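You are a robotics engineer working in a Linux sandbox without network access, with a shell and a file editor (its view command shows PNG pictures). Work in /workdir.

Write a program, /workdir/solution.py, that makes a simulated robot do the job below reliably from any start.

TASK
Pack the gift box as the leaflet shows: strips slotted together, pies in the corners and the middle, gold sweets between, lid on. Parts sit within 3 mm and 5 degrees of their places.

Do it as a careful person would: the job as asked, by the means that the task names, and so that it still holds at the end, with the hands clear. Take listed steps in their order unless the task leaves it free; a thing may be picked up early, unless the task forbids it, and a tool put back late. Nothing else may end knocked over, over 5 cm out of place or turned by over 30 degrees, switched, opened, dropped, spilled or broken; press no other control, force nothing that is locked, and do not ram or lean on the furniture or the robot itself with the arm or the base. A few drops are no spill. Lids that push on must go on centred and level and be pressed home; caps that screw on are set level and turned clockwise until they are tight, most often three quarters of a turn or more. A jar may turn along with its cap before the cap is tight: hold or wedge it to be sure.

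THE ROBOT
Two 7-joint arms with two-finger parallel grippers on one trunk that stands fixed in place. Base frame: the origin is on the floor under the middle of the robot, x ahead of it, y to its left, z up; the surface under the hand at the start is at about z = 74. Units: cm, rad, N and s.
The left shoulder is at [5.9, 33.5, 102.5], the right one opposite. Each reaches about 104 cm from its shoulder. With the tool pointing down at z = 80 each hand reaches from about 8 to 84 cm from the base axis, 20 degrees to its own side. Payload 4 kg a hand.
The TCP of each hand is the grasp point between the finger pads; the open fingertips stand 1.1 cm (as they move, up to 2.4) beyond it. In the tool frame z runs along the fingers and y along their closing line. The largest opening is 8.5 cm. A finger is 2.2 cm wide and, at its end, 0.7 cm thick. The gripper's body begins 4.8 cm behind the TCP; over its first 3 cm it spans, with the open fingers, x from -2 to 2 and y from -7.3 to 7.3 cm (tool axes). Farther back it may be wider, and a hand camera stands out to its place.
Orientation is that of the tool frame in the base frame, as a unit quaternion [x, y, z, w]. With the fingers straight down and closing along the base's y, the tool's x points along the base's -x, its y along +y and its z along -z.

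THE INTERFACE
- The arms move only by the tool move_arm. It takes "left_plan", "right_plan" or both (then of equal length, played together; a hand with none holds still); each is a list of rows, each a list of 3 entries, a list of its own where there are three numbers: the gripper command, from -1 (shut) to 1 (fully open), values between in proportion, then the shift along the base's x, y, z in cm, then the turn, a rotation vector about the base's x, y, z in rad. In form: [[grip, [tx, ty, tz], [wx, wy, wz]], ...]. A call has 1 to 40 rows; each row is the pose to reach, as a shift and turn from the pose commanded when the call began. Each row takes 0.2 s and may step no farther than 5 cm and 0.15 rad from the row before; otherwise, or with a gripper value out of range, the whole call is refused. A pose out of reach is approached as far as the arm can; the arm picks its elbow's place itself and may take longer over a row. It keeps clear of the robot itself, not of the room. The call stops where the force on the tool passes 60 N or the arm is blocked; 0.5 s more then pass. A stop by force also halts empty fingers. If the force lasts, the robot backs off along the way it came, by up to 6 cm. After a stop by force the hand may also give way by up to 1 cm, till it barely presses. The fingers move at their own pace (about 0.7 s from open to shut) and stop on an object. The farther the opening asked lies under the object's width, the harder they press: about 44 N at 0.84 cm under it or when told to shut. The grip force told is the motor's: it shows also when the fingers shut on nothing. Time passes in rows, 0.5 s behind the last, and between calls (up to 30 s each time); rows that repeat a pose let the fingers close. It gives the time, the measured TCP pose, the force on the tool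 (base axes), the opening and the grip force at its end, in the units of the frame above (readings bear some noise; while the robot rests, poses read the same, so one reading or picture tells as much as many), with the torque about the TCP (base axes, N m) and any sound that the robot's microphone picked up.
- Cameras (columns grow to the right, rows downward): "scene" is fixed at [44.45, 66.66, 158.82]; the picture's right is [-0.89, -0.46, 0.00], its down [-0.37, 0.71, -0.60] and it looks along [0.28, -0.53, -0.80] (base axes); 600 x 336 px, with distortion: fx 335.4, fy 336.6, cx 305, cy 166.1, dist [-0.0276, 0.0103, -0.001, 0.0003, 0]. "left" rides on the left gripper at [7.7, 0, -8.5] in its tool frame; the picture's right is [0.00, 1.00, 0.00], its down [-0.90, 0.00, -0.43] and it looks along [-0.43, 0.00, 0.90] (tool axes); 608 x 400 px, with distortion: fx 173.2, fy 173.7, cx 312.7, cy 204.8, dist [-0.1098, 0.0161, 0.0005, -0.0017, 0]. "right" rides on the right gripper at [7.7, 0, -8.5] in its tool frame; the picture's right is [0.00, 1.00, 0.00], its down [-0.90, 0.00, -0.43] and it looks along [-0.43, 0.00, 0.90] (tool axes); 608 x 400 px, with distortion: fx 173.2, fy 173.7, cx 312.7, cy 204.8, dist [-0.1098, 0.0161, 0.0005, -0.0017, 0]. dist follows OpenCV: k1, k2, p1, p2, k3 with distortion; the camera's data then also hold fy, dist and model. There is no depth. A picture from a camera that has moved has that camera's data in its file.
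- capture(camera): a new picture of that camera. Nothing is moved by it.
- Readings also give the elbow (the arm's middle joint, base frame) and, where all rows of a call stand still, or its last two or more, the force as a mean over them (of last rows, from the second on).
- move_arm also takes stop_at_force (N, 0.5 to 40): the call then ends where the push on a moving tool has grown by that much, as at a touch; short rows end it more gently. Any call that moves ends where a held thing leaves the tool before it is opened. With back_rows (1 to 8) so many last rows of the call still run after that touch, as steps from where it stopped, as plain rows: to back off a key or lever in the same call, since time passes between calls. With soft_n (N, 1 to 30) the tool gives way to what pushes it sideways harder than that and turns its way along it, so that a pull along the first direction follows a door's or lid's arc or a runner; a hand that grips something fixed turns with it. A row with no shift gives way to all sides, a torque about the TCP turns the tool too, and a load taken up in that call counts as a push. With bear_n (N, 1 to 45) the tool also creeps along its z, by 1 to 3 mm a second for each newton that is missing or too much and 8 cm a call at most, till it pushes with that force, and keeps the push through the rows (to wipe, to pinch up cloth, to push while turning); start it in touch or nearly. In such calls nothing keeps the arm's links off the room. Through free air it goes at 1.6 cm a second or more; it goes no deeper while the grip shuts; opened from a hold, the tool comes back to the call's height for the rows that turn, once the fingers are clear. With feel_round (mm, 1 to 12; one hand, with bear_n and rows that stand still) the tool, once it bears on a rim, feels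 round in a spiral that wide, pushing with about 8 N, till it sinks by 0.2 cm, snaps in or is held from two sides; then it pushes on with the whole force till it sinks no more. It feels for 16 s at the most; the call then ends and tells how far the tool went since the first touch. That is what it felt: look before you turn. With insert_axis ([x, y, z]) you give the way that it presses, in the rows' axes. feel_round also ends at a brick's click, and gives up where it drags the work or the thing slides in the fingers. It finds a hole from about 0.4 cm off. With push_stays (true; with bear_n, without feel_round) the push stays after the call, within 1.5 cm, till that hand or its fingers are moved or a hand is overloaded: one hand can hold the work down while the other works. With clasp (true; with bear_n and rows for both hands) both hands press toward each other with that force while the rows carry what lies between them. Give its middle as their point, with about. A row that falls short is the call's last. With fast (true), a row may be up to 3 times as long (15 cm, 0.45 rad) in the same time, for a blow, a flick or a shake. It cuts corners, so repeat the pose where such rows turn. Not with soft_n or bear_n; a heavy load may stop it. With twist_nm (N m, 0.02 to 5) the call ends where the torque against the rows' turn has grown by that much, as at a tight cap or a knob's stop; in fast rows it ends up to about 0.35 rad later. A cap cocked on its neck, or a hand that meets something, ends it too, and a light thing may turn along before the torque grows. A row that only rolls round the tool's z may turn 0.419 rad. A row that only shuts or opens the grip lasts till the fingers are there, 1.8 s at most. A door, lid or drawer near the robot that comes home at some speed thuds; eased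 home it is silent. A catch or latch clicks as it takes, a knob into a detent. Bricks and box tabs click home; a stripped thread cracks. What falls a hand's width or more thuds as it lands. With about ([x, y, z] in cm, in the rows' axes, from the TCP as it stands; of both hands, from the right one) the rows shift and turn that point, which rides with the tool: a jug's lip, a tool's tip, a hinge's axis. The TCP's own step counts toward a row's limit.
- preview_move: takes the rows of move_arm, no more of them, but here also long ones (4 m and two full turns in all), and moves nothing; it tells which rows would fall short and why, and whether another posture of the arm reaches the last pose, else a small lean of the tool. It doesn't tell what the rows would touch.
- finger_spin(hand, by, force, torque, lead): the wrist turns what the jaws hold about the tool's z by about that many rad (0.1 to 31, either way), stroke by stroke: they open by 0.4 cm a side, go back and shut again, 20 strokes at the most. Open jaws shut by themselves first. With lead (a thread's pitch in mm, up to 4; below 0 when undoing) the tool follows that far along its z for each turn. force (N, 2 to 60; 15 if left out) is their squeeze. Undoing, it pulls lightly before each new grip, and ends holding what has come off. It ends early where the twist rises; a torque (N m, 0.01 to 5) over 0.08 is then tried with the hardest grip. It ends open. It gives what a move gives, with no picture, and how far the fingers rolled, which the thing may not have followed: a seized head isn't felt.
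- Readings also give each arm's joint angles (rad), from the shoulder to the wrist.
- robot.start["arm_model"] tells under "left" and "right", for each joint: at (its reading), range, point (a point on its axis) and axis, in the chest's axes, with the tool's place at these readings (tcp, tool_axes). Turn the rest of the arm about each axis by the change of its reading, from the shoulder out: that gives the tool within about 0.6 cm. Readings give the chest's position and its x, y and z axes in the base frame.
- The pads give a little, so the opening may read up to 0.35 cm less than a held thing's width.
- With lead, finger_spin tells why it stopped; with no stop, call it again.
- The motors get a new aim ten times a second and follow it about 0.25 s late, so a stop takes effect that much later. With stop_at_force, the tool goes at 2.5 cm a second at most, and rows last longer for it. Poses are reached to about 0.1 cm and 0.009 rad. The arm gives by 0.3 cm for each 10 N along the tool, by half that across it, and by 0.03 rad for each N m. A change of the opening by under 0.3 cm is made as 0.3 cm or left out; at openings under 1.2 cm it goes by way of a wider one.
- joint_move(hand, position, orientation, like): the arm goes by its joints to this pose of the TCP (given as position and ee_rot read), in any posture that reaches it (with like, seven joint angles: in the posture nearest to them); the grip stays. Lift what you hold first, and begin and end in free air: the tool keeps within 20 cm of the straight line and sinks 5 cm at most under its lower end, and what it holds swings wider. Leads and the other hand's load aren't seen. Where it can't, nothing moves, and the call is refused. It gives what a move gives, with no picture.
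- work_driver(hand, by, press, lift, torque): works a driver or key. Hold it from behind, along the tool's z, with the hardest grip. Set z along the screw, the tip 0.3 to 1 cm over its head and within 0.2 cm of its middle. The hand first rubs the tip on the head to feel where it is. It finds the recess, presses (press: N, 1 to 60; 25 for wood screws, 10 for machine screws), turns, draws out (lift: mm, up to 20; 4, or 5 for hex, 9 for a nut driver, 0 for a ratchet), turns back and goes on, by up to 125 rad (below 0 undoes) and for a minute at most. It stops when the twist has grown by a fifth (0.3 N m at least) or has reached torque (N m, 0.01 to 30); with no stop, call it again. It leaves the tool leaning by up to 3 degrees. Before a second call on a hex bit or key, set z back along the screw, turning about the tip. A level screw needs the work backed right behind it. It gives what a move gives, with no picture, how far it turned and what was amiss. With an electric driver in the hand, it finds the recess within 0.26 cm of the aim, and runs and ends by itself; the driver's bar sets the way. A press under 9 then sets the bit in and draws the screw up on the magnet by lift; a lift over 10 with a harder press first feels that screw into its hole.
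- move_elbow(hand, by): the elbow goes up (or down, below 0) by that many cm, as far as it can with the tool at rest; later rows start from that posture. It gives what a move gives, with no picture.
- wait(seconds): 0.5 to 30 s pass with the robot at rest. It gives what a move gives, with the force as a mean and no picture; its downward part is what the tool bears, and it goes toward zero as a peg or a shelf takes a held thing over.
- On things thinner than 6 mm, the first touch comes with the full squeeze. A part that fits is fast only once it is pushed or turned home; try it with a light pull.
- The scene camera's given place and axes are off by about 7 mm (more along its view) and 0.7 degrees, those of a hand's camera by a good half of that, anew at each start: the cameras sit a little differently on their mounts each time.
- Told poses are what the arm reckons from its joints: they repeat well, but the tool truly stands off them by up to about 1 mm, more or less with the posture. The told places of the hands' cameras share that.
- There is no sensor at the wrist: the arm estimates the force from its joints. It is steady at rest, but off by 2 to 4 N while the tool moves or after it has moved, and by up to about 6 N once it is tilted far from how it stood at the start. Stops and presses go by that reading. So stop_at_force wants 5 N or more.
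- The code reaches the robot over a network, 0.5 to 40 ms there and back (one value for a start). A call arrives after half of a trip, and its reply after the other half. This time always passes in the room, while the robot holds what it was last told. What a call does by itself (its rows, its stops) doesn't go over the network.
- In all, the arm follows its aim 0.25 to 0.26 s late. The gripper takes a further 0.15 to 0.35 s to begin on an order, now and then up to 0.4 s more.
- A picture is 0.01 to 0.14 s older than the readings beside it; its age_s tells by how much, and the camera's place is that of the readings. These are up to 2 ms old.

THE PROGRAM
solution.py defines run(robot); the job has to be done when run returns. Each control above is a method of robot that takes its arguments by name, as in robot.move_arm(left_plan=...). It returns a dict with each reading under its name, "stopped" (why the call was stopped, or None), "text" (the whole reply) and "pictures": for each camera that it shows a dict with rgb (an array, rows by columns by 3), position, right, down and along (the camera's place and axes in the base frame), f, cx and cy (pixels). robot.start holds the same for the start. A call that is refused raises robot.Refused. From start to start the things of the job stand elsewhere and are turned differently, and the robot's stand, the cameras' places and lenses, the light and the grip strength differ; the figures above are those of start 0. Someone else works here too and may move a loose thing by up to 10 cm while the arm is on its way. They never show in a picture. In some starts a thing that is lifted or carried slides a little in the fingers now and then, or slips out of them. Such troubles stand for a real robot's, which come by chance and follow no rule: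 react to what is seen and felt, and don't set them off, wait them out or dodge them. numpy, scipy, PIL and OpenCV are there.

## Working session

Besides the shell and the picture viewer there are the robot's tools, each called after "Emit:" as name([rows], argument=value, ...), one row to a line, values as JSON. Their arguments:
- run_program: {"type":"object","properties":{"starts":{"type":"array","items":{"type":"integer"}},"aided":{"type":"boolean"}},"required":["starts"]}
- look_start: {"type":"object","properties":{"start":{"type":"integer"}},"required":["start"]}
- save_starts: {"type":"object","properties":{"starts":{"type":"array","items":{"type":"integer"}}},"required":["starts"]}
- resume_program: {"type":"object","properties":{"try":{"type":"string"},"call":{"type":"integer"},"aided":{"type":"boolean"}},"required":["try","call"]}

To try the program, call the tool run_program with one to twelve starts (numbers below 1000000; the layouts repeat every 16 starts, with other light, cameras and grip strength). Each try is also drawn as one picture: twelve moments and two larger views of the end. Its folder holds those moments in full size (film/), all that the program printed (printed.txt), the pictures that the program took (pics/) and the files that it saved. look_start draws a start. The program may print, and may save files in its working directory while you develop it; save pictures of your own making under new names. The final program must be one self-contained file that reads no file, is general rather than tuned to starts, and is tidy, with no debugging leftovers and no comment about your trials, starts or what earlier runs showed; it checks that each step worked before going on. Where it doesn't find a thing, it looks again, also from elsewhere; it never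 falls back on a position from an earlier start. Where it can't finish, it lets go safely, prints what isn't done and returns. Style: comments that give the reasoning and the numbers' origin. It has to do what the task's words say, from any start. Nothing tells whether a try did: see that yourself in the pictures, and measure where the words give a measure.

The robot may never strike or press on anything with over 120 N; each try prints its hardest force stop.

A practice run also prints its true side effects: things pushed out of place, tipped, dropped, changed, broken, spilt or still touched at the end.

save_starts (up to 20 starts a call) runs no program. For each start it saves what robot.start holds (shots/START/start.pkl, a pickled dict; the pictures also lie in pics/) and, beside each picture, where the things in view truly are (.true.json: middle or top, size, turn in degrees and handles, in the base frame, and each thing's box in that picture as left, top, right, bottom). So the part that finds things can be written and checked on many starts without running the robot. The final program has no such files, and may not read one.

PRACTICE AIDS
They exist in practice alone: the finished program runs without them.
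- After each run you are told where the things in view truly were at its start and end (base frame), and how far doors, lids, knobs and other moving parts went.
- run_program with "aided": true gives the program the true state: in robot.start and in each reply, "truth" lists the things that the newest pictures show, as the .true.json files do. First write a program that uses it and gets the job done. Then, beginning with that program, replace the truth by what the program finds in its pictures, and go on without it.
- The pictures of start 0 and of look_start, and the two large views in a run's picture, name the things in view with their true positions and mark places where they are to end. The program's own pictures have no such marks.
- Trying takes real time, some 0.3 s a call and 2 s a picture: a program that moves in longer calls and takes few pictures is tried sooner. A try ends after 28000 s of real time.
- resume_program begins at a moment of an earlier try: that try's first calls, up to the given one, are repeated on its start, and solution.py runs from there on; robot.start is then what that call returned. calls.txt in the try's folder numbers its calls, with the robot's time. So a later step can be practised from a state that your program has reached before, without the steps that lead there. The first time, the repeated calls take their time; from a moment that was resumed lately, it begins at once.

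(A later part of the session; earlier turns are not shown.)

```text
52  22 102] -> [ 52.1   22.02 101.97] err [ 0.1   0.02 -0.03] [0.    0.002 0.   ] None [-1.0, 2.6, 0.6] 8.53 [] 2.5
go left [ 64  30 100] -> [ 63.94  29.92 100.05] err [-0.06 -0.08  0.05] [ 0.001 -0.    -0.004] None [0.1, 2.0, 2.1] 8.53 [] 3.9
go right [ 62 -18 100] -> [ 61.95 -17.99  99.98] err [-0.05  0.01 -0.02] [ 0.003  0.003 -0.004] None [-0.2, -0.6, 2.7] 8.53 [] 6.1
go right [ 45.   -28.57 100.  ] -> [ 45.08 -28.46  99.97] err [ 0.08  0.11 -0.03] [-0.004 -0.004  0.002] None [0.8, 0.5, 1.3] 8.53 [] 8.4
go left [69.5  8.4 90. ] -> [69.55  8.43 89.97] err [ 0.05  0.03 -0.03] [0.004 0.    0.002] None [1.0, 1.8, 0.3] 8.53 [] 10.5
go left [66.5 11.4 84. ] -> [66.49 11.32 84.04] err [-0.01 -0.08  0.04] [ 0.001 -0.001  0.   ] None [-1.0, 1.1, 1.7] 8.53 [] 14.0
go left [56.6 31.8 88. ] -> [56.52 31.89 87.95] err [-0.08  0.09 -0.05] [ 0.003 -0.003 -0.   ] None [0.0, 1.5, -0.3] 8.53 [] 16.0
go left [53.  31.6 82. ] -> [53.09 31.6  82.  ] err [0.09 0.   0.  ] [-0.003 -0.006 -0.   ] None [-1.8, 1.9, 0.7] 8.53 [] 17.0
go left [54.6 31.8 86. ] -> [54.58 31.82 85.96] err [-0.02  0.02 -0.04] [ 0.004 -0.004  0.   ] None [-0.7, 0.6, 0.7] 8.53 [] 20.4
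left hand would fall short: row 1, 2 (row 1: joint 4, 7 at its end (1 is at the shoulder); short by 36.5 cm and 0.0 rad; another posture of the arm reaches the last pose)
go left [60 30 95] -> [59.97 29.91 95.1 ] err [-0.03 -0.09  0.1 ] [-0.001  0.004 -0.003] None [-0.2, 1.7, -0.3] 8.53 [] 23.6
go left [60 30 95] -> [60.02 30.01 95.02] err [0.02 0.01 0.02] [ 0.002 -0.006  0.009] None [0.3, 1.8, 0.8] 8.53 [] 26.8
go left [87.8 26.5 86. ] -> [87.81 26.49 85.9 ] err [ 0.01 -0.01 -0.1 ] [ 0.002  0.001 -0.004] None [0.3, 1.6, 1.6] 8.53 [] 29.2
go left [87.8 26.5 80. ] -> [87.78 26.58 80.03] err [-0.02  0.08  0.03] [ 0.004  0.001 -0.004] None [-0.5, 2.8, 2.4] 8.53 [] 30.2
go left [55 35 95] -> [55.04 34.9  94.98] err [ 0.04 -0.1  -0.02] [-0.004  0.     0.003] None [-0.3, 1.4, 0.4] 8.53 [] 33.6
go right [ 68.37 -22.23  88.  ] -> [ 68.29 -22.3   88.1 ] err [-0.08 -0.07  0.1 ] [ 0.004 -0.004  0.002] None [-0.9, 0.5, 0.8] 8.53 [] 36.3
go right [ 59.9 -14.3  83. ] -> [ 59.91 -14.35  83.06] err [ 0.01 -0.05  0.06] [-0.002 -0.    -0.004] None [1.5, 0.4, 0.7] 5.05 [] 37.7
go right [ 65.6 -29.4  83. ] -> [ 65.58 -29.28  82.96] err [-0.02  0.12 -0.04] [0.002 0.004 0.002] None [-0.2, -1.5, 0.1] 5.05 [] 40.0
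go right [64.13  4.17 86.  ] -> [64.3   4.07 85.98] err [ 0.17 -0.1  -0.02] [ 0.004  0.003 -0.005] None [0.0, -0.4, 0.1] 5.05 [] 43.2

start 4: the program ran to its end; ended at 41 s after 37 calls; force stops 0; side effects: none; picture: runs/011_start4/film.png
truly, at the start (base frame, cm): wooden gift box middle [69.4, 7.6, 76.1], turned -108.0 degrees; slotted card strip middle [59.4, 30.2, 75.7], turned -75.0 degrees; slotted card strip middle [62.8, 31.1, 75.7], turned -75.0 degrees; slotted card strip middle [66.3, 32.1, 75.7], turned -75.0 degrees; slotted card strip middle [69.8, 33.0, 75.7], turned -75.0 degrees; little pie middle [55.2, -16.5, 76.2], turned -77.0 degrees; foil wrapped sweet middle [65.6, -28.8, 76.1], turned -40.0 degrees; little pie middle [56.9, -23.5, 76.2], turned -3.0 degrees; foil wrapped sweet middle [69.2, -13.2, 76.1], turned 34.0 degrees; little pie middle [58.6, -30.5, 76.2], turned 71.0 degrees; foil wrapped sweet middle [70.9, -20.2, 76.1], turned 108.0 degrees; little pie middle [62.2, -14.8, 76.2], turned 145.0 degrees; foil wrapped sweet middle [72.6, -27.2, 76.1], turned -178.0 degrees; little pie middle [63.9, -21.8, 76.2], turned -141.0 degrees; gift box lid middle [93.7, 33.5, 75.5], turned 165.0 degrees; slate board middle [63.9, -21.8, 74.4], turned -77.0 degrees
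truly, at the end (base frame, cm): wooden gift box middle [69.4, 7.6, 76.1], turned -108.0 degrees; slotted card strip middle [59.4, 30.2, 75.7], turned -75.0 degrees; slotted card strip middle [62.8, 31.1, 75.7], turned -75.0 degrees; slotted card strip middle [66.3, 32.1, 75.7], turned -75.0 degrees; slotted card strip middle [69.8, 33.0, 75.7], turned -75.0 degrees; little pie middle [55.2, -16.5, 76.2], turned -77.0 degrees; foil wrapped sweet middle [65.6, -28.8, 76.1], turned -40.0 degrees; little pie middle [56.9, -23.5, 76.2], turned -3.0 degrees; foil wrapped sweet middle [69.2, -13.2, 76.1], turned 34.0 degrees; little pie middle [58.6, -30.5, 76.2], turned 71.0 degrees; foil wrapped sweet middle [70.9, -20.2, 76.1], turned 108.0 degrees; little pie middle [62.2, -14.8, 76.2], turned 145.0 degrees; foil wrapped sweet middle [72.6, -27.2, 76.1], turned -178.0 degrees; little pie middle [63.9, -21.8, 76.2], turned -141.0 degrees; gift box lid middle [98.8, 39.1, 75.6], turned 164.0 degrees; strip rest middle [64.6, 31.6, 74.7], turned -75.0 degrees
eft [ 52  22 102] -> [ 51.98  22.   101.97] err [-0.02  0.   -0.03] [-0.002  0.    -0.002] None [-0.8, -1.4, 0.6] 8.51 [] 1.9
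go left [ 64  30 100] -> [ 63.98  30.01 100.  ] err [-0.02  0.01  0.  ] [ 0.001  0.004 -0.002] None [0.2, -0.2, 1.3] 8.51 [] 3.3
go right [ 62 -18 100] -> [ 62.05 -18.09 100.03] err [ 0.05 -0.09  0.03] [ 0.001 -0.003 -0.006] None [-1.4, 1.7, 2.0] 8.51 [] 5.5
go right [ 45 -30 100] -> [ 45.08 -29.92  99.94] err [ 0.08  0.08 -0.06] [0.    0.002 0.004] None [1.0, 1.9, 1.0] 8.51 [] 8.0
go left [70.45  8.35 90.  ] -> [70.53  8.38 90.06] err [0.08 0.03 0.06] [0.002 0.002 0.006] None [-0.7, 0.9, 1.4] 8.51 [] 10.1
go left [69.4 10.6 84. ] -> [69.38 10.57 83.9 ] err [-0.02 -0.03 -0.1 ] [ 0.003  0.003 -0.006] None [0.0, 0.7, 1.7] 8.51 [] 13.5
go left [62.8 31.1 88. ] -> [62.76 31.12 88.1 ] err [-0.04  0.02  0.1 ] [-0.    -0.007 -0.001] None [-0.6, -0.7, 1.5] 8.51 [] 15.3
go left [59.4 30.2 82. ] -> [59.42 30.21 81.93] err [ 0.02  0.01 -0.07] [-0.    -0.    -0.001] None [-0.2, -1.0, 1.5] 8.51 [] 16.3
go left [60.8 31.1 86. ] -> [60.78 31.14 85.98] err [-0.02  0.04 -0.02] [ 0.    -0.002  0.007] None [-0.9, -0.2, 0.1] 8.51 [] 19.6
left hand would fall short: row 1, 2 (row 1: joint 4 at its end (1 is at the shoulder); short by 42.6 cm and 0.0 rad; another posture of the arm reaches the last pose)
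go left [60 30 95] -> [59.99 29.93 95.06] err [-0.01 -0.07  0.06] [-0.003  0.    -0.003] None [-0.5, -0.1, -0.1] 8.51 [] 22.4
go left [60 30 95] -> [60.01 29.97 95.02] err [ 0.01 -0.03  0.02] [-0.006 -0.     0.   ] None [-0.4, 0.2, 0.0] 8.51 [] 25.8
go left [93.7 33.5 86. ] -> [93.72 33.5  85.96] err [ 0.02  0.   -0.04] [ 0.001  0.005 -0.001] None [-0.3, -0.5, 0.8] 8.51 [] 28.1
go left [93.7 33.5 80. ] -> [93.8  33.59 80.05] err [0.1  0.09 0.05] [0.002 0.002 0.001] None [-0.4, -1.3, 1.2] 8.51 [] 29.1
go left [55 35 95] -> [54.85 34.97 94.93] err [-0.15 -0.03 -0.07] [ 0.002 -0.012  0.002] None [0.7, 0.5, 1.9] 8.51 [] 31.9
go right [ 65.9  -21.83  88.  ] -> [ 65.86 -21.83  87.96] err [-0.04  0.   -0.04] [-0.004  0.002  0.002] None [0.0, 0.0, 1.8] 8.51 [] 33.8
go right [ 55.2 -16.5  83. ] -> [ 55.22 -16.5   83.02] err [0.02 0.   0.02] [-0.004 -0.004 -0.004] None [-0.3, -0.4, 1.7] 5.03 [] 35.2
go right [ 65.6 -28.8  83. ] -> [ 65.59 -28.78  83.03] err [-0.01  0.02  0.03] [0.002 0.002 0.002] None [-2.4, 1.1, 0.9] 5.03 [] 37.5
go right [65.27  2.33 86.  ] -> [65.21  2.25 85.89] err [-0.06 -0.08 -0.11] [ 0.002 -0.002 -0.005] None [-0.8, 3.2, -0.1] 5.03 [] 40.6

start 5: the program ran to its end; ended at 39 s after 37 calls; force stops 0; side effects: none; picture: runs/011_start5/film.png
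truly, at the start (base frame, cm): wooden gift box middle [64.7, 6.3, 76.1], turned -102.0 degrees; slotted card strip middle [55.3, 28.6, 75.7], turned -96.0 degrees; slotted card strip middle [58.9, 28.2, 75.7], turned -96.0 degrees; slotted card strip middle [62.4, 27.8, 75.7], turned -96.0 degrees; slotted card strip middle [66.0, 27.4, 75.7], turned -96.0 degrees; little pie middle [55.7, -16.1, 76.2], turned -82.0 degrees; foil wrapped sweet middle [64.8, -29.4, 76.1], turned -45.0 degrees; little pie middle [56.7, -23.3, 76.2], turned -8.0 degrees; foil wrapped sweet middle [69.9, -14.1, 76.1], turned 29.0 degrees; little pie middle [57.7, -30.4, 76.2], turned 66.0 degrees; foil wrapped sweet middle [70.9, -21.3, 76.1], turned 103.0 degrees; little pie middle [62.8, -15.1, 76.2], turned 140.0 degrees; foil wrapped sweet middle [71.9, -28.4, 76.1], turned 177.0 degrees; little pie middle [63.8, -22.3, 76.2], turned -146.0 degrees; gift box lid middle [84.2, 32.1, 75.5], turned -86.0 degrees; slate board middle [63.8, -22.3, 74.4], turned -82.0 degrees
truly, at the end (base frame, cm): wooden gift box middle [64.7, 6.3, 76.1], turned -102.0 degrees; slotted card strip middle [55.3, 28.6, 75.7], turned -96.0 degrees; slotted card strip middle [58.9, 28.2, 75.7], turned -96.0 degrees; slotted card strip middle [62.4, 27.8, 75.7], turned -96.0 degrees; slotted card strip middle [66.0, 27.4, 75.7], turned -96.0 degrees; little pie middle [55.7, -16.1, 76.2], turned -82.0 degrees; foil wrapped sweet middle [64.8, -29.4, 76.1], turned -45.0 degrees; little pie middle [56.7, -23.3, 76.2], turned -8.0 degrees; foil wrapped sweet middle [69.9, -14.1, 76.1], turned 29.0 degrees; little pie middle [57.7, -30.4, 76.2], turned 66.0 degrees; foil wrapped sweet middle [70.9,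 -21.3, 76.1], turned 103.0 degrees; little pie middle [62.8, -15.1, 76.2], turned 140.0 degrees; foil wrapped sweet middle [71.9, -28.4, 76.1], turned 177.0 degrees; little pie middle [63.8, -22.3, 76.2], turned -146.0 degrees; gift box lid middle [84.2, 32.1, 75.5], turned -86.0 degrees; strip rest middle [60.6, 28.0, 74.7], turned -96.0 degrees
o left [ 52  22 102] -> [ 51.93  22.   102.07] err [-0.07  0.    0.07] [ 0.002  0.    -0.002] None [0.2, 0.8, -0.1] 8.53 [] 1.9
go left [ 64  30 100] -> [64.03 29.98 99.92] err [ 0.03 -0.02 -0.08] [-0.004 -0.002 -0.001] None [-2.1, -0.3, 0.4] 8.53 [] 3.3
go right [ 62 -18 100] -> [ 61.94 -17.97  99.96] err [-0.06  0.03 -0.04] [-0.004 -0.001 -0.001] None [0.7, 0.2, -1.4] 8.53 [] 4.8
go right [ 45.   -27.67 100.  ] -> [ 45.04 -27.66 100.11] err [0.04 0.01 0.11] [ 0.004 -0.012  0.   ] None [1.5, -1.4, 0.4] 8.53 [] 6.4
go left [67.7  6.3 90. ] -> [67.78  6.3  90.11] err [ 0.08 -0.    0.11] [0.006 0.004 0.   ] None [0.4, 0.4, 1.1] 8.53 [] 8.5
go left [64.7  9.3 84. ] -> [64.66  9.32 83.96] err [-0.04  0.02 -0.04] [ 0.001 -0.001  0.003] None [0.4, 1.0, 1.7] 8.53 [] 11.9
go left [58.9 28.2 88. ] -> [58.96 28.19 87.97] err [ 0.06 -0.01 -0.03] [-0.002 -0.007 -0.003] None [0.2, 1.0, 1.6] 8.53 [] 14.4
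go left [55.3 28.6 82. ] -> [55.24 28.59 81.91] err [-0.06 -0.01 -0.09] [-0.003  0.006 -0.003] None [0.4, 0.5, 1.2] 8.53 [] 15.5
go left [56.9 28.2 86. ] -> [56.9  28.2  86.02] err [0.   0.   0.02] [-0.004 -0.006  0.001] None [0.9, 1.0, 0.1] 8.53 [] 18.9
left hand would fall short: row 1, 2 (row 1: joint 7 at its end (1 is at the shoulder); short by 39.5 cm and 0.0 rad; another posture of the arm reaches the last pose)
go left [60 30 95] -> [59.96 30.05 95.04] err [-0.04  0.05  0.04] [-0.004  0.001  0.003] None [0.8, 1.1, -0.3] 8.53 [] 23.0
go left [60 30 95] -> [60.06 30.05 95.06] err [0.06 0.05 0.06] [-0.006  0.002  0.006] None [-0.3, 0.9, -0.4] 8.53 [] 26.2
go left [84.2 32.1 86. ] -> [84.13 32.09 86.  ] err [-0.07 -0.01  0.  ] [ 0.006  0.    -0.002] None [-0.2, 0.5, -0.2] 8.53 [] 28.2
go left [84.2 32.1 80. ] -> [84.26 32.07 79.97] err [ 0.06 -0.03 -0.03] [ 0.    -0.002 -0.003] None [-0.1, 1.0, 1.6] 8.53 [] 29.2
go left [55 35 95] -> [54.96 35.   94.94] err [-0.04  0.   -0.06] [-0.002  0.     0.002] None [0.0, 0.7, 1.9] 8.53 [] 31.7
go right [ 65.8  -22.27  88.  ] -> [ 65.75 -22.29  87.97] err [-0.05 -0.02 -0.03] [-0.002  0.002 -0.002] None [0.6, -0.9, 0.2] 8.53 [] 33.8
go right [ 55.7 -16.1  83. ] -> [ 55.7  -16.13  83.03] err [ 0.   -0.03  0.03] [-0.002 -0.     0.006] None [0.4, -2.0, 0.7] 5.0 [] 35.4
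go right [ 64.8 -29.4  83. ] -> [ 64.81 -29.39  82.94] err [ 0.01  0.01 -0.06] [ 0.008  0.004 -0.006] None [0.3, -0.8, 0.0] 5.05 [] 36.9
go right [62.7  2.3 86. ] -> [62.72  2.25 86.07] err [ 0.02 -0.05  0.07] [-0.011 -0.006 -0.003] None [0.6, -2.0, 0.2] 5.0 [] 39.1

start 6: the program ran to its end; ended at 37 s after 37 calls; force stops 0; side effects: none; picture: runs/011_start6/film.png
truly, at the start (base frame, cm): wooden gift box middle [66.0, 16.2, 76.1], turned -91.0 degrees; slotted card strip middle [50.2, 33.9, 75.7], turned -71.0 degrees; slotted card strip middle [53.7, 35.1, 75.7], turned -71.0 degrees; slotted card strip middle [57.1, 36.2, 75.7], turned -71.0 degrees; slotted card strip middle [60.5, 37.4, 75.7], turned -71.0 degrees; little pie middle [60.6, -3.8, 76.2], turned -90.0 degrees; foil wrapped sweet middle [67.7, -18.2, 76.1], turned -53.0 degrees; little pie middle [60.5, -11.0, 76.2], turned -16.0 degrees; foil wrapped sweet middle [75.0, -3.9, 76.1], turned 21.0 degrees; little pie middle [60.5, -18.2, 76.2], turned 58.0 degrees; foil wrapped sweet middle [74.9, -11.1, 76.1], turned 95.0 degrees; little pie middle [67.8, -3.8, 76.2], turned 132.0 degrees; foil wrapped sweet middle [74.9, -18.3, 76.1], turned 169.0 degrees; little pie middle [67.7, -11.0, 76.2], turned -154.0 degrees; gift box lid middle [77.4, 43.4, 75.5], turned -116.0 degrees; strip rest middle [55.4, 35.7, 74.7], turned -71.0 degrees
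truly, at the end (base frame, cm): wooden gift box middle [66.0, 16.2, 76.1], turned -91.0 degrees; slotted card strip middle [50.2, 33.9, 75.7], turned -71.0 degrees; slotted card strip middle [53.7, 35.1, 75.7], turned -71.0 degrees; slotted card strip middle [57.1, 36.2, 75.7], turned -71.0 degrees; slotted card strip middle [60.5, 37.4, 75.7], turned -71.0 degrees; little pie middle [60.6, -3.8, 76.2], turned -90.0 degrees; foil wrapped sweet middle [67.7, -18.2, 76.1], turned -53.0 degrees; little pie middle [60.5, -11.0, 76.2], turned -16.0 degrees; foil wrapped sweet middle [75.0, -3.9, 76.1], turned 21.0 degrees; little pie middle [60.5, -18.2, 76.2], turned 58.0 degrees; foil wrapped sweet middle [74.9, -11.1, 76.1], turned 95.0 degrees; little pie middle [67.8, -3.8, 76.2], turned 132.0 degrees; foil wrapped sweet middle [74.9, -18.3, 76.1], turned 169.0 degrees; little pie middle [67.7, -11.0, 76.2], turned -154.0 degrees; gift box lid middle [77.4, 43.4, 75.5], turned -116.0 degrees; strip rest middle [55.4, 35.7, 74.7], turned -71.0 degrees
 -> [ 52.04  22.   102.04] err [0.04 0.   0.04] [0.004 0.    0.002] None [-0.7, -1.0, -0.2] 8.52 [] 1.9
go left [ 64  30 100] -> [63.97 29.95 99.99] err [-0.03 -0.05 -0.01] [-0.007  0.008 -0.006] None [-2.1, -1.8, -1.1] 8.52 [] 3.3
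go right [ 62 -18 100] -> [ 62.   -17.98  99.85] err [ 0.    0.02 -0.15] [-0.002  0.001 -0.002] None [-0.1, -1.9, -1.7] 8.52 [] 4.6
go right [ 45.   -22.38 100.  ] -> [ 44.98 -22.4  100.12] err [-0.02 -0.02  0.12] [ 0.004 -0.008  0.004] None [1.0, 0.4, -1.3] 8.52 [] 6.3
go left [69.  16.2 90. ] -> [68.97 16.26 90.02] err [-0.03  0.06  0.02] [ 0.002  0.002 -0.002] None [-0.3, 0.1, -0.4] 8.52 [] 7.9
go left [66.  19.2 84. ] -> [66.06 19.21 84.01] err [0.06 0.01 0.01] [0.007 0.004 0.003] None [-1.7, -1.2, 1.2] 8.52 [] 11.2
go left [53.7 35.1 88. ] -> [53.73 35.04 87.99] err [ 0.03 -0.06 -0.01] [-0.001 -0.009 -0.001] None [-1.3, -1.3, -0.2] 8.52 [] 13.8
go left [50.2 33.9 82. ] -> [50.21 33.87 81.99] err [ 0.01 -0.03 -0.01] [ 0.002  0.003 -0.001] None [-1.6, 0.3, -0.1] 8.52 [] 14.7
go left [51.7 35.1 86. ] -> [51.71 35.1  85.91] err [ 0.01  0.   -0.09] [-0.001 -0.004  0.   ] None [-1.2, -0.3, -0.3] 8.52 [] 18.0
left hand would fall short: row 1, 2 (row 1: joint 4 at its end (1 is at the shoulder); short by 33.6 cm and 0.0 rad; another posture of the arm reaches the last pose)
go left [60 30 95] -> [59.95 30.09 95.06] err [-0.05  0.09  0.06] [-0.001  0.001  0.   ] None [-1.9, -1.3, 1.5] 8.52 [] 21.6
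go left [60 30 95] -> [60.04 29.92 95.09] err [ 0.04 -0.08  0.09] [-0.002 -0.     0.002] None [-1.1, -0.7, -0.9] 8.52 [] 25.1
go left [77.4 43.4 86. ] -> [77.39 43.46 86.  ] err [-0.01  0.06  0.  ] [ 0.001  0.002 -0.002] None [-1.2, -0.6, 0.7] 8.52 [] 26.8
go left [77.4 43.4 80. ] -> [77.39 43.42 79.95] err [-0.01  0.02 -0.05] [-0.001 -0.008 -0.002] None [-0.5, -0.3, 0.5] 8.52 [] 27.8
go left [55 35 95] -> [54.92 34.92 94.96] err [-0.08 -0.08 -0.04] [-0.     0.002 -0.   ] None [-1.1, -0.6, -1.6] 8.52 [] 30.1
go right [ 69.73 -11.03  88.  ] -> [ 69.75 -10.95  88.  ] err [0.02 0.08 0.  ] [ 0.002  0.008 -0.006] None [-0.4, -0.3, -0.6] 8.52 [] 32.2
go right [60.6 -3.8 83. ] -> [60.55 -3.93 83.06] err [-0.05 -0.13  0.06] [-0.001 -0.008  0.002] None [1.0, -0.8, -2.4] 5.04 [] 33.5
go right [ 67.7 -18.2  83. ] -> [ 67.66 -18.21  82.91] err [-0.04 -0.01 -0.09] [0.    0.    0.002] None [0.1, 0.1, -0.7] 5.04 [] 35.0
go right [60.42  9.41 86.  ] -> [60.38  9.5  85.94] err [-0.04  0.09 -0.06] [-0.     0.002  0.001] None [-0.9, 0.9, -3.1] 5.04 [] 37.4

start 8: the program ran to its end; ended at 39 s after 37 calls; force stops 0; side effects: none; picture: runs/011_start8/film.png
truly, at the start (base frame, cm): wooden gift box middle [57.3, 5.0, 76.1], turned -97.0 degrees; slotted card strip middle [46.8, 29.4, 75.7], turned -80.0 degrees; slotted card strip middle [50.4, 30.0, 75.7], turned -80.0 degrees; slotted card strip middle [53.9, 30.7, 75.7], turned -80.0 degrees; slotted card strip middle [57.4, 31.3, 75.7], turned -80.0 degrees; little pie middle [50.0, -21.8, 76.2], turned -62.0 degrees; foil wrapped sweet middle [63.2, -31.0, 76.1], turned -25.0 degrees; little pie middle [53.4, -28.1, 76.2], turned 12.0 degrees; foil wrapped sweet middle [62.7, -14.9, 76.1],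 turned 49.0 degrees; little pie middle [56.9, -34.5, 76.2], turned 86.0 degrees; foil wrapped sweet middle [66.1, -21.3, 76.1], turned 123.0 degrees; little pie middle [56.3, -18.4, 76.2], turned 160.0 degrees; foil wrapped sweet middle [69.5, -27.6, 76.1], turned -163.0 degrees; little pie middle [59.8, -24.7, 76.2], turned -126.0 degrees; gift box lid middle [80.1, 29.9, 75.5], turned -90.0 degrees; slate board middle [59.8, -24.7, 74.4], turned -62.0 degrees
truly, at the end (base frame, cm): wooden gift box middle [57.3, 5.0, 76.1], turned -97.0 degrees; slotted card strip middle [46.8, 29.4, 75.7], turned -80.0 degrees; slotted card strip middle [50.4, 30.0, 75.7], turned -80.0 degrees; slotted card strip middle [53.9, 30.7, 75.7], turned -80.0 degrees; slotted card strip middle [57.4, 31.3, 75.7], turned -80.0 degrees; little pie middle [50.0, -21.8, 76.2], turned -62.0 degrees; foil wrapped sweet middle [63.2, -31.0, 76.1], turned -25.0 degrees; little pie middle [53.4, -28.1, 76.2], turned 12.0 degrees; foil wrapped sweet middle [62.7, -14.9, 76.1], turned 49.0 degrees; little pie middle [56.9, -34.5, 76.2], turned 86.0 degrees; foil wrapped sweet middle [66.1, -21.3, 76.1], turned 123.0 degrees; little pie middle [56.3, -18.4, 76.2], turned 160.0 degrees; foil wrapped sweet middle [69.5, -27.6, 76.1], turned -163.0 degrees; little pie middle [59.8, -24.7, 76.2], turned -126.0 degrees; gift box lid middle [80.1, 29.9, 75.5], turned -90.0 degrees; strip rest middle [52.1, 30.4, 74.7], turned -80.0 degrees
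22 102] -> [ 51.95  22.03 102.01] err [-0.05  0.03  0.01] [-0.002  0.    -0.002] None [-0.3, -0.8, -1.0] 8.53 [] 2.1
go left [ 64  30 100] -> [63.97 29.99 99.99] err [-0.03 -0.01 -0.01] [-0.004  0.004 -0.001] None [-1.0, -1.0, -1.7] 8.53 [] 3.5
go right [ 62 -18 100] -> [ 61.99 -17.93  99.96] err [-0.01  0.07 -0.04] [0.001 0.001 0.004] None [-0.5, -0.3, 0.1] 8.53 [] 5.1
go right [ 45.   -27.57 100.  ] -> [ 44.94 -27.64 100.  ] err [-0.06 -0.07  0.  ] [ 0.004 -0.012  0.   ] None [0.6, -0.4, -0.4] 8.53 [] 6.6
go left [60.3  5.  90. ] -> [60.26  4.92 89.94] err [-0.04 -0.08 -0.06] [ 0.008  0.002 -0.002] None [0.3, 0.2, 0.3] 8.53 [] 8.6
go left [57.3  8.  84. ] -> [57.36  8.08 84.01] err [0.06 0.08 0.01] [ 0.003 -0.006  0.003] None [-1.0, 0.1, 0.2] 8.53 [] 11.9
go left [50.4 30.  88. ] -> [50.39 30.02 88.05] err [-0.01  0.02  0.05] [-0.     0.003 -0.003] None [0.7, -0.9, -1.0] 8.53 [] 14.6
go left [46.8 29.4 82. ] -> [46.81 29.3  82.  ] err [ 0.01 -0.1   0.  ] [ 0.001  0.002 -0.003] None [-0.7, 0.6, -0.5] 8.53 [] 15.5
go left [48.4 30.  86. ] -> [48.47 30.02 85.95] err [ 0.07  0.02 -0.05] [-0.003  0.006  0.01 ] None [1.1, -0.4, -0.1] 8.53 [] 18.9
left hand would fall short: row 1, 2 (row 1: joint 4 at its end (1 is at the shoulder); short by 30.2 cm and 0.0 rad; another posture of the arm reaches the last pose)
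go left [60 30 95] -> [59.94 30.09 94.99] err [-0.06  0.09 -0.01] [ 0.003 -0.    -0.006] None [-1.2, 0.1, 0.5] 8.53 [] 22.7
go left [60 30 95] -> [59.94 29.93 95.07] err [-0.06 -0.07  0.07] [-0.002 -0.002  0.002] None [-0.3, 0.5, -0.4] 8.53 [] 25.9
go left [80.1 29.9 86. ] -> [80.04 30.03 86.03] err [-0.06  0.13  0.03] [0.001 0.005 0.002] None [-0.8, 0.5, -0.5] 8.53 [] 27.8
go left [80.1 29.9 80. ] -> [80.14 29.8  79.94] err [ 0.04 -0.1  -0.06] [ 0.002  0.003 -0.   ] None [-1.2, 0.1, 1.2] 8.53 [] 28.7
go left [55 35 95] -> [55.11 35.   94.98] err [ 0.11  0.   -0.02] [-0.006 -0.006 -0.002] None [-1.3, 0.1, 0.3] 8.53 [] 31.6
go right [ 61.77 -24.7   88.  ] -> [ 61.81 -24.68  88.04] err [0.04 0.02 0.04] [-0.004  0.01  -0.002] None [0.2, 0.0, 0.0] 8.53 [] 33.4
go right [ 50.  -21.8  83. ] -> [ 49.94 -21.82  82.99] err [-0.06 -0.02 -0.01] [-0.003 -0.006 -0.002] None [-0.1, 0.3, -1.1] 5.05 [] 34.9
go right [ 63.2 -31.   83. ] -> [ 63.18 -30.99  82.88] err [-0.02  0.01 -0.12] [0.006 0.002 0.004] None [-1.4, 0.7, -0.1] 5.05 [] 36.5
go right [55.3  1.  86. ] -> [55.37  0.93 86.07] err [ 0.07 -0.07  0.07] [-0.008 -0.001 -0.003] None [-1.7, 0.5, 0.0] 5.05 [] 38.9

start 9: the program ran to its end; ended at 38 s after 37 calls; force stops 0; side effects: none; picture: runs/011_start9/film.png
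truly, at the start (base frame, cm): wooden gift box middle [59.1, 19.6, 76.1], turned -96.0 degrees; slotted card strip middle [45.5, 41.1, 75.7], turned -67.0 degrees; slotted card strip middle [48.8, 42.5, 75.7], turned -67.0 degrees; slotted card strip middle [52.1, 43.9, 75.7], turned -67.0 degrees; slotted card strip middle [55.4, 45.4, 75.7], turned -67.0 degrees; little pie middle [41.6, -10.9, 76.2], turned -48.0 degrees; foil wrapped sweet middle [56.6, -16.9, 76.1], turned -11.0 degrees; little pie middle [46.4, -16.3, 76.2], turned 26.0 degrees; foil wrapped sweet middle [52.4, -1.3, 76.1], turned 63.0 degrees; little pie middle [51.2, -21.7, 76.2], turned 100.0 degrees; foil wrapped sweet middle [57.2, -6.7, 76.1], turned 137.0 degrees; little pie middle [47.0, -6.1, 76.2], turned 174.0 degrees; foil wrapped sweet middle [61.9, -12.1, 76.1], turned -149.0 degrees; little pie middle [51.8, -11.5, 76.2], turned -112.0 degrees; gift box lid middle [71.5, 45.0, 75.5], turned -96.0 degrees; slate board middle [51.8, -11.5, 74.4], turned -48.0 degrees
truly, at the end (base frame, cm): wooden gift box middle [59.1, 19.6, 76.1], turned -96.0 degrees; slotted card strip middle [45.5, 41.1, 75.7], turned -67.0 degrees; slotted card strip middle [48.8, 42.5, 75.7], turned -67.0 degrees; slotted card strip middle [52.1, 43.9, 75.7], turned -67.0 degrees; slotted card strip middle [55.4, 45.4, 75.7], turned -67.0 degrees; little pie middle [41.6, -10.9, 76.2], turned -48.0 degrees; foil wrapped sweet middle [56.6, -16.9, 76.1], turned -11.0 degrees; little pie middle [46.4, -16.3, 76.2], turned 26.0 degrees; foil wrapped sweet middle [52.4, -1.3, 76.1], turned 63.0 degrees; little pie middle [51.2, -21.7, 76.2], turned 100.0 degrees; foil wrapped sweet middle [57.2, -6.7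, 76.1], turned 137.0 degrees; little pie middle [47.0, -6.1, 76.2], turned 174.0 degrees; foil wrapped sweet middle [61.9, -12.1, 76.1], turned -149.0 degrees; little pie middle [51.8, -11.5, 76.2], turned -112.0 degrees; gift box lid middle [71.5, 45.0, 75.5], turned -96.0 degrees; strip rest middle [50.5, 43.2, 74.7], turned -67.0 degrees
.02  21.97 102.01] err [ 0.02 -0.03  0.01] [-0.002  0.004  0.002] None [0.4, 0.7, -2.7] 8.52 [] 1.9
go left [ 64  30 100] -> [ 64.    30.05 100.04] err [0.   0.05 0.04] [ 0.004 -0.003  0.001] None [-0.4, 0.6, 2.1] 8.52 [] 3.2
go right [ 62 -18 100] -> [ 62.06 -18.   100.03] err [0.06 0.   0.03] [-0.004  0.001  0.001] None [-1.2, -1.1, -0.7] 8.52 [] 4.4
go right [ 45.   -12.36 100.  ] -> [ 45.01 -12.38  99.99] err [ 0.01 -0.02 -0.01] [ 0.002 -0.002  0.   ] None [-1.8, 0.7, 1.4] 8.52 [] 6.7
go left [62.1 19.6 90. ] -> [62.1  19.59 90.02] err [ 0.   -0.01  0.02] [ 0.002 -0.002  0.002] None [0.3, -0.7, -0.5] 8.52 [] 8.2
go left [59.1 22.6 84. ] -> [59.13 22.6  83.97] err [ 0.03  0.   -0.03] [-0.001 -0.004  0.003] None [0.8, -1.3, 0.4] 8.52 [] 11.6
go left [48.8 42.5 88. ] -> [48.84 42.47 88.02] err [ 0.04 -0.03  0.02] [ 0.003 -0.002 -0.01 ] None [-0.1, -0.7, -0.4] 8.52 [] 14.1
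go left [45.5 41.1 82. ] -> [45.5  41.06 81.98] err [ 0.   -0.04 -0.02] [-0.003  0.002  0.004] None [0.5, 0.5, -1.2] 8.52 [] 15.0
go left [46.8 42.5 86. ] -> [46.78 42.55 85.99] err [-0.02  0.05 -0.01] [-0.004 -0.001 -0.003] None [-0.5, -1.5, -0.8] 8.52 [] 18.4
left hand would fall short: row 1, 2 (row 1: joint 4 at its end (1 is at the shoulder); short by 29.3 cm and 0.0 rad; another posture of the arm reaches the last pose)
go left [60 30 95] -> [60.04 29.97 95.04] err [ 0.04 -0.03  0.04] [-0.004  0.004  0.006] None [1.0, -0.4, -0.8] 8.52 [] 20.9
go left [60 30 95] -> [59.97 30.09 94.95] err [-0.03  0.09 -0.05] [-0.001  0.006 -0.003] None [-1.2, -0.9, -2.6] 8.52 [] 25.2
go left [71.5 45.  86. ] -> [71.5  44.99 86.05] err [ 0.   -0.01  0.05] [-0.006  0.001 -0.001] None [0.0, 0.1, -1.5] 8.52 [] 26.9
go left [71.5 45.  80. ] -> [71.48 44.98 79.99] err [-0.02 -0.02 -0.01] [ 0.008  0.001 -0.001] None [-0.1, 0.1, 0.4] 8.52 [] 27.9
go left [55 35 95] -> [54.96 35.02 94.95] err [-0.04  0.02 -0.05] [-0.003 -0.006  0.001] None [-0.4, 0.8, -0.4] 8.52 [] 29.9
go right [ 53.79 -11.5   88.  ] -> [ 53.76 -11.48  88.08] err [-0.03  0.02  0.08] [ 0.     0.002 -0.002] None [-0.7, 0.9, -0.3] 8.52 [] 32.0
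go right [ 41.6 -10.9  83. ] -> [ 41.53 -10.94  83.01] err [-0.07 -0.04  0.01] [-0.004 -0.002 -0.002] None [-2.0, -1.0, 0.0] 5.04 [] 33.5
go right [ 56.6 -16.9  83. ] -> [ 56.76 -16.94  82.98] err [ 0.16 -0.04 -0.02] [0.006 0.004 0.   ] None [0.8, -1.4, 1.4] 5.04 [] 35.1
go right [56.   14.55 86.  ] -> [55.85 14.7  86.01] err [-0.15  0.15  0.01] [ 0.    -0.002  0.003] None [-2.4, -1.4, 1.4] 5.04 [] 37.5

start 10: the program ran to its end; ended at 41 s after 37 calls; force stops 0; side effects: none; picture: runs/011_start10/film.png
truly, at the start (base frame, cm): wooden gift box middle [69.6, 2.3, 76.1], turned -106.0 degrees; slotted card strip middle [56.5, 24.3, 75.7], turned -85.0 degrees; slotted card strip middle [60.1, 24.6, 75.7], turned -85.0 degrees; slotted card strip middle [63.7, 24.9, 75.7], turned -85.0 degrees; slotted card strip middle [67.2, 25.2, 75.7], turned -85.0 degrees; little pie middle [51.3, -20.2, 76.2], turned -69.0 degrees; foil wrapped sweet middle [63.2, -31.1, 76.1], turned -32.0 degrees; little pie middle [53.9, -26.9, 76.2], turned 5.0 degrees; foil wrapped sweet middle [64.8, -15.1, 76.1], turned 42.0 degrees; little pie middle [56.4, -33.7, 76.2], turned 79.0 degrees; foil wrapped sweet middle [67.3, -21.8, 76.1], turned 116.0 degrees; little pie middle [58.1, -17.7, 76.2], turned 153.0 degrees; foil wrapped sweet middle [69.9, -28.6, 76.1], turned -170.0 degrees; little pie middle [60.6, -24.4, 76.2], turned -133.0 degrees; gift box lid middle [87.8, 39.5, 75.5], turned 101.0 degrees; strip rest middle [61.9, 24.8, 74.7], turned -85.0 degrees
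truly, at the end (base frame, cm): wooden gift box middle [69.6, 2.3, 76.1], turned -106.0 degrees; slotted card strip middle [56.5, 24.3, 75.7], turned -85.0 degrees; slotted card strip middle [60.1, 24.6, 75.7], turned -85.0 degrees; slotted card strip middle [63.7, 24.9, 75.7], turned -85.0 degrees; slotted card strip middle [67.2, 25.2, 75.7], turned -85.0 degrees; little pie middle [51.3, -20.2, 76.2], turned -69.0 degrees; foil wrapped sweet middle [63.2, -31.1, 76.1], turned -32.0 degrees; little pie middle [53.9, -26.9, 76.2], turned 5.0 degrees; foil wrapped sweet middle [64.8, -15.1, 76.1], turned 42.0 degrees; little pie middle [56.4, -33.7, 76.2], turned 79.0 degrees; foil wrapped sweet middle [67.3, -21.8, 76.1], turned 116.0 degrees; little pie middle [58.1, -17.7, 76.2], turned 153.0 degrees; foil wrapped sweet middle [69.9, -28.6, 76.1], turned -170.0 degrees; little pie middle [60.6, -24.4, 76.2], turned -133.0 degrees; gift box lid middle [87.8, 39.5, 75.5], turned 101.0 degrees; strip rest middle [61.9, 24.8, 74.7], turned -85.0 degrees
2 102] -> [ 51.92  22.07 102.01] err [-0.08  0.07  0.01] [-0.002  0.004 -0.002] None [0.1, -0.2, 0.3] 8.51 [] 2.3
go left [ 64  30 100] -> [ 64.1   29.89 100.01] err [ 0.1  -0.11  0.01] [ 0.002 -0.002  0.001] None [-0.2, 0.1, 0.4] 8.51 [] 3.7
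go right [ 62 -18 100] -> [ 62.06 -17.97  99.94] err [ 0.06  0.03 -0.06] [ 0.003  0.001 -0.004] None [0.2, 1.5, 1.0] 8.51 [] 5.2
go right [ 45.   -28.44 100.  ] -> [ 44.86 -28.48 100.05] err [-0.14 -0.04  0.05] [ 0.002 -0.006  0.   ] None [-0.9, 0.5, 0.3] 8.51 [] 7.1
go left [68.66  4.11 90.  ] -> [68.64  4.16 89.98] err [-0.02  0.05 -0.02] [0.002 0.004 0.008] None [-0.7, 0.1, 0.1] 8.51 [] 9.3
go left [69.26  5.45 84.  ] -> [69.28  5.43 83.98] err [ 0.02 -0.02 -0.02] [ 0.004 -0.004 -0.006] None [-0.3, 1.4, 0.6] 8.51 [] 12.7
go left [60.1 24.6 88. ] -> [60.22 24.53 87.99] err [ 0.12 -0.07 -0.01] [-0.003 -0.003 -0.001] None [-0.4, 0.6, 0.1] 8.51 [] 15.2
go left [56.5 24.3 82. ] -> [56.42 24.39 82.02] err [-0.08  0.09  0.02] [ 0.004  0.004 -0.001] None [0.6, -0.2, -0.6] 8.51 [] 16.9
go left [58.1 24.6 86. ] -> [58.14 24.54 85.95] err [ 0.04 -0.06 -0.05] [-0.002  0.004  0.005] None [0.0, 0.3, -0.2] 8.51 [] 20.3
left hand would fall short: row 1, 2 (row 1: joint 4 at its end (1 is at the shoulder); short by 40.5 cm and 0.0 rad; another posture of the arm reaches the last pose)
go left [60 30 95] -> [59.97 29.96 95.1 ] err [-0.03 -0.04  0.1 ] [ 0.003 -0.     0.003] None [-0.4, 0.3, -2.1] 8.51 [] 23.4
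go left [60 30 95] -> [59.98 30.06 94.98] err [-0.02  0.06 -0.02] [ 0.    -0.002 -0.001] None [0.7, 0.5, 0.0] 8.51 [] 26.8
go left [87.8 39.5 86. ] -> [87.81 39.53 86.05] err [0.01 0.03 0.05] [ 0.     0.003 -0.007] None [0.4, 0.5, -0.6] 8.51 [] 29.6
go left [87.8 39.5 80. ] -> [87.8  39.53 79.94] err [ 0.    0.03 -0.06] [0.001 0.001 0.001] None [0.5, 1.0, 1.0] 8.51 [] 31.4
go left [55 35 95] -> [54.93 34.95 95.03] err [-0.07 -0.05  0.03] [ 0.002 -0.01   0.003] None [1.3, 0.7, 0.6] 8.51 [] 34.0
go right [ 62.61 -24.39  88.  ] -> [ 62.53 -24.35  87.95] err [-0.08  0.04 -0.05] [0.    0.002 0.002] None [-1.4, 3.4, 0.1] 8.51 [] 35.7
go right [ 51.3 -20.2  83. ] -> [ 51.33 -20.27  83.  ] err [ 0.03 -0.07  0.  ] [-0.002 -0.002  0.002] None [-1.3, 1.2, 0.5] 5.04 [] 37.1
go right [ 63.2 -31.1  83. ] -> [ 63.25 -31.15  83.05] err [ 0.05 -0.05  0.05] [ 0.004 -0.004 -0.006] None [0.5, -0.5, 0.1] 5.04 [] 38.8
go right [67.51 -1.74 86.  ] -> [67.51 -1.67 86.01] err [-0.    0.07  0.01] [-0.001  0.006  0.003] None [0.2, 0.9, 0.1] 5.04 [] 41.3

start 11: the program ran to its end; ended at 41 s after 37 calls; force stops 0; side effects: none; picture: runs/011_start11/film.png
truly, at the start (base frame, cm): wooden gift box middle [64.8, -3.2, 76.1], turned -71.0 degrees; slotted card strip middle [57.3, 22.2, 75.7], turned -89.0 degrees; slotted card strip middle [60.9, 22.2, 75.7], turned -89.0 degrees; slotted card strip middle [64.5, 22.3, 75.7], turned -89.0 degrees; slotted card strip middle [68.1, 22.4, 75.7], turned -89.0 degrees; little pie middle [63.8, -26.9, 76.2], turned -99.0 degrees; foil wrapped sweet middle [68.6, -42.2, 76.1], turned -62.0 degrees; little pie middle [62.6, -34.0, 76.2], turned -25.0 degrees; foil wrapped sweet middle [78.0, -29.2, 76.1], turned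 12.0 degrees; little pie middle [61.5, -41.1, 76.2], turned 49.0 degrees; foil wrapped sweet middle [76.8, -36.3, 76.1], turned 86.0 degrees; little pie middle [70.9, -28.0, 76.2], turned 123.0 degrees; foil wrapped sweet middle [75.7, -43.4, 76.1], turned 160.0 degrees; little pie middle [69.7, -35.1, 76.2], turned -163.0 degrees; gift box lid middle [82.5, 26.1, 75.5], turned -83.0 degrees; strip rest middle [62.7, 22.3, 74.7], turned -89.0 degrees
truly, at the end (base frame, cm): wooden gift box middle [64.8, -3.2, 76.1], turned -71.0 degrees; slotted card strip middle [57.3, 22.2, 75.7], turned -89.0 degrees; slotted card strip middle [60.9, 22.2, 75.7], turned -89.0 degrees; slotted card strip middle [64.5, 22.3, 75.7], turned -89.0 degrees; slotted card strip middle [68.1, 22.4, 75.7], turned -89.0 degrees; little pie middle [63.8, -26.9, 76.2], turned -99.0 degrees; foil wrapped sweet middle [68.6, -42.2, 76.1], turned -62.0 degrees; little pie middle [62.6, -34.0, 76.2], turned -25.0 degrees; foil wrapped sweet middle [78.0, -29.2, 76.1], turned 12.0 degrees; little pie middle [61.5, -41.1, 76.2], turned 49.0 degrees; foil wrapped sweet middle [76.8, -36.3, 76.1], turned 86.0 degrees; little pie middle [70.9, -28.0, 76.2], turned 123.0 degrees; foil wrapped sweet middle [75.7, -43.4, 76.1], turned 160.0 degrees; little pie middle [69.7, -35.1, 76.2], turned -163.0 degrees; gift box lid middle [82.5, 26.1, 75.5], turned -83.0 degrees; strip rest middle [62.7, 22.3, 74.7], turned -89.0 degrees
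52  22 102] -> [ 51.98  22.03 102.03] err [-0.02  0.03  0.03] [-0.     0.     0.004] None [-2.2, -1.5, -0.6] 8.52 [] 2.8
go left [ 64  30 100] -> [64.02 30.01 99.98] err [ 0.02  0.01 -0.02] [ 0.002 -0.     0.001] None [-3.5, 1.2, -0.9] 8.52 [] 4.3
go right [ 62 -18 100] -> [ 61.98 -18.14 100.1 ] err [-0.02 -0.14  0.1 ] [-0.    -0.001  0.002] None [-0.8, 2.2, -1.0] 8.52 [] 6.4
go right [ 45 -30 100] -> [ 45.04 -29.93  99.94] err [ 0.04  0.07 -0.06] [ 0.    -0.004  0.004] None [0.6, -0.1, 1.3] 8.52 [] 8.8
go left [65.54 -1.87 90.  ] -> [65.54 -1.96 89.99] err [ 0.   -0.09 -0.01] [ 0.002  0.006 -0.004] None [-0.7, 2.1, 0.1] 8.52 [] 11.2
go left [64.8 -0.2 84. ] -> [64.81 -0.12 84.  ] err [0.01 0.08 0.  ] [-0.    -0.003  0.001] None [0.4, -0.7, 0.6] 8.52 [] 14.6
go left [60.9 22.2 88. ] -> [60.89 22.17 88.02] err [-0.01 -0.03  0.02] [ 0.    -0.003 -0.006] None [0.2, 0.2, -0.7] 8.52 [] 16.3
go left [57.3 22.2 82. ] -> [57.25 22.22 81.91] err [-0.05  0.02 -0.09] [0.003 0.    0.005] None [2.2, 0.7, 1.2] 8.52 [] 17.2
go left [58.9 22.2 86. ] -> [58.98 22.17 86.11] err [ 0.08 -0.03  0.11] [ 0.002 -0.004  0.001] None [-2.6, 1.6, -1.5] 8.52 [] 20.5
left hand would fall short: row 1, 2 (row 1: joint 4 at its end (1 is at the shoulder); short by 41.6 cm and 0.0 rad; another posture of the arm reaches the last pose)
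go left [60 30 95] -> [59.99 30.01 95.02] err [-0.01  0.01  0.02] [-0.006 -0.003  0.   ] None [-1.2, 1.6, -0.7] 8.52 [] 23.6
go left [60 30 95] -> [60.01 30.02 94.9 ] err [ 0.01  0.02 -0.1 ] [-0.004 -0.002  0.006] None [-0.4, 0.6, -0.6] 8.52 [] 26.8
go left [82.5 26.1 86. ] -> [82.52 26.21 86.01] err [0.02 0.11 0.01] [ 0.003  0.006 -0.007] None [-1.7, -0.1, -0.4] 8.52 [] 28.7
go left [82.5 26.1 80. ] -> [82.46 25.95 79.99] err [-0.04 -0.15 -0.01] [-0.001  0.002  0.001] None [-1.2, 1.0, 1.2] 8.52 [] 29.6
go left [55 35 95] -> [54.96 35.02 95.08] err [-0.04  0.02  0.08] [-0.    -0.008 -0.   ] None [0.0, 3.5, 0.1] 8.52 [] 32.1
go right [ 71.73 -35.13  88.  ] -> [ 71.72 -35.04  87.99] err [-0.01  0.09 -0.01] [ 0.002  0.008 -0.006] None [-0.1, 1.6, -0.5] 8.52 [] 34.2
go right [ 63.8 -26.9  83. ] -> [ 63.82 -27.03  83.04] err [ 0.02 -0.13  0.04] [-0.003 -0.008 -0.002] None [-0.4, 0.6, -0.8] 5.04 [] 35.5
go right [ 68.6 -42.2  83. ] -> [ 68.58 -42.05  83.02] err [-0.02  0.15  0.02] [0.004 0.004 0.008] None [-0.2, 0.7, -0.5] 5.04 [] 37.6
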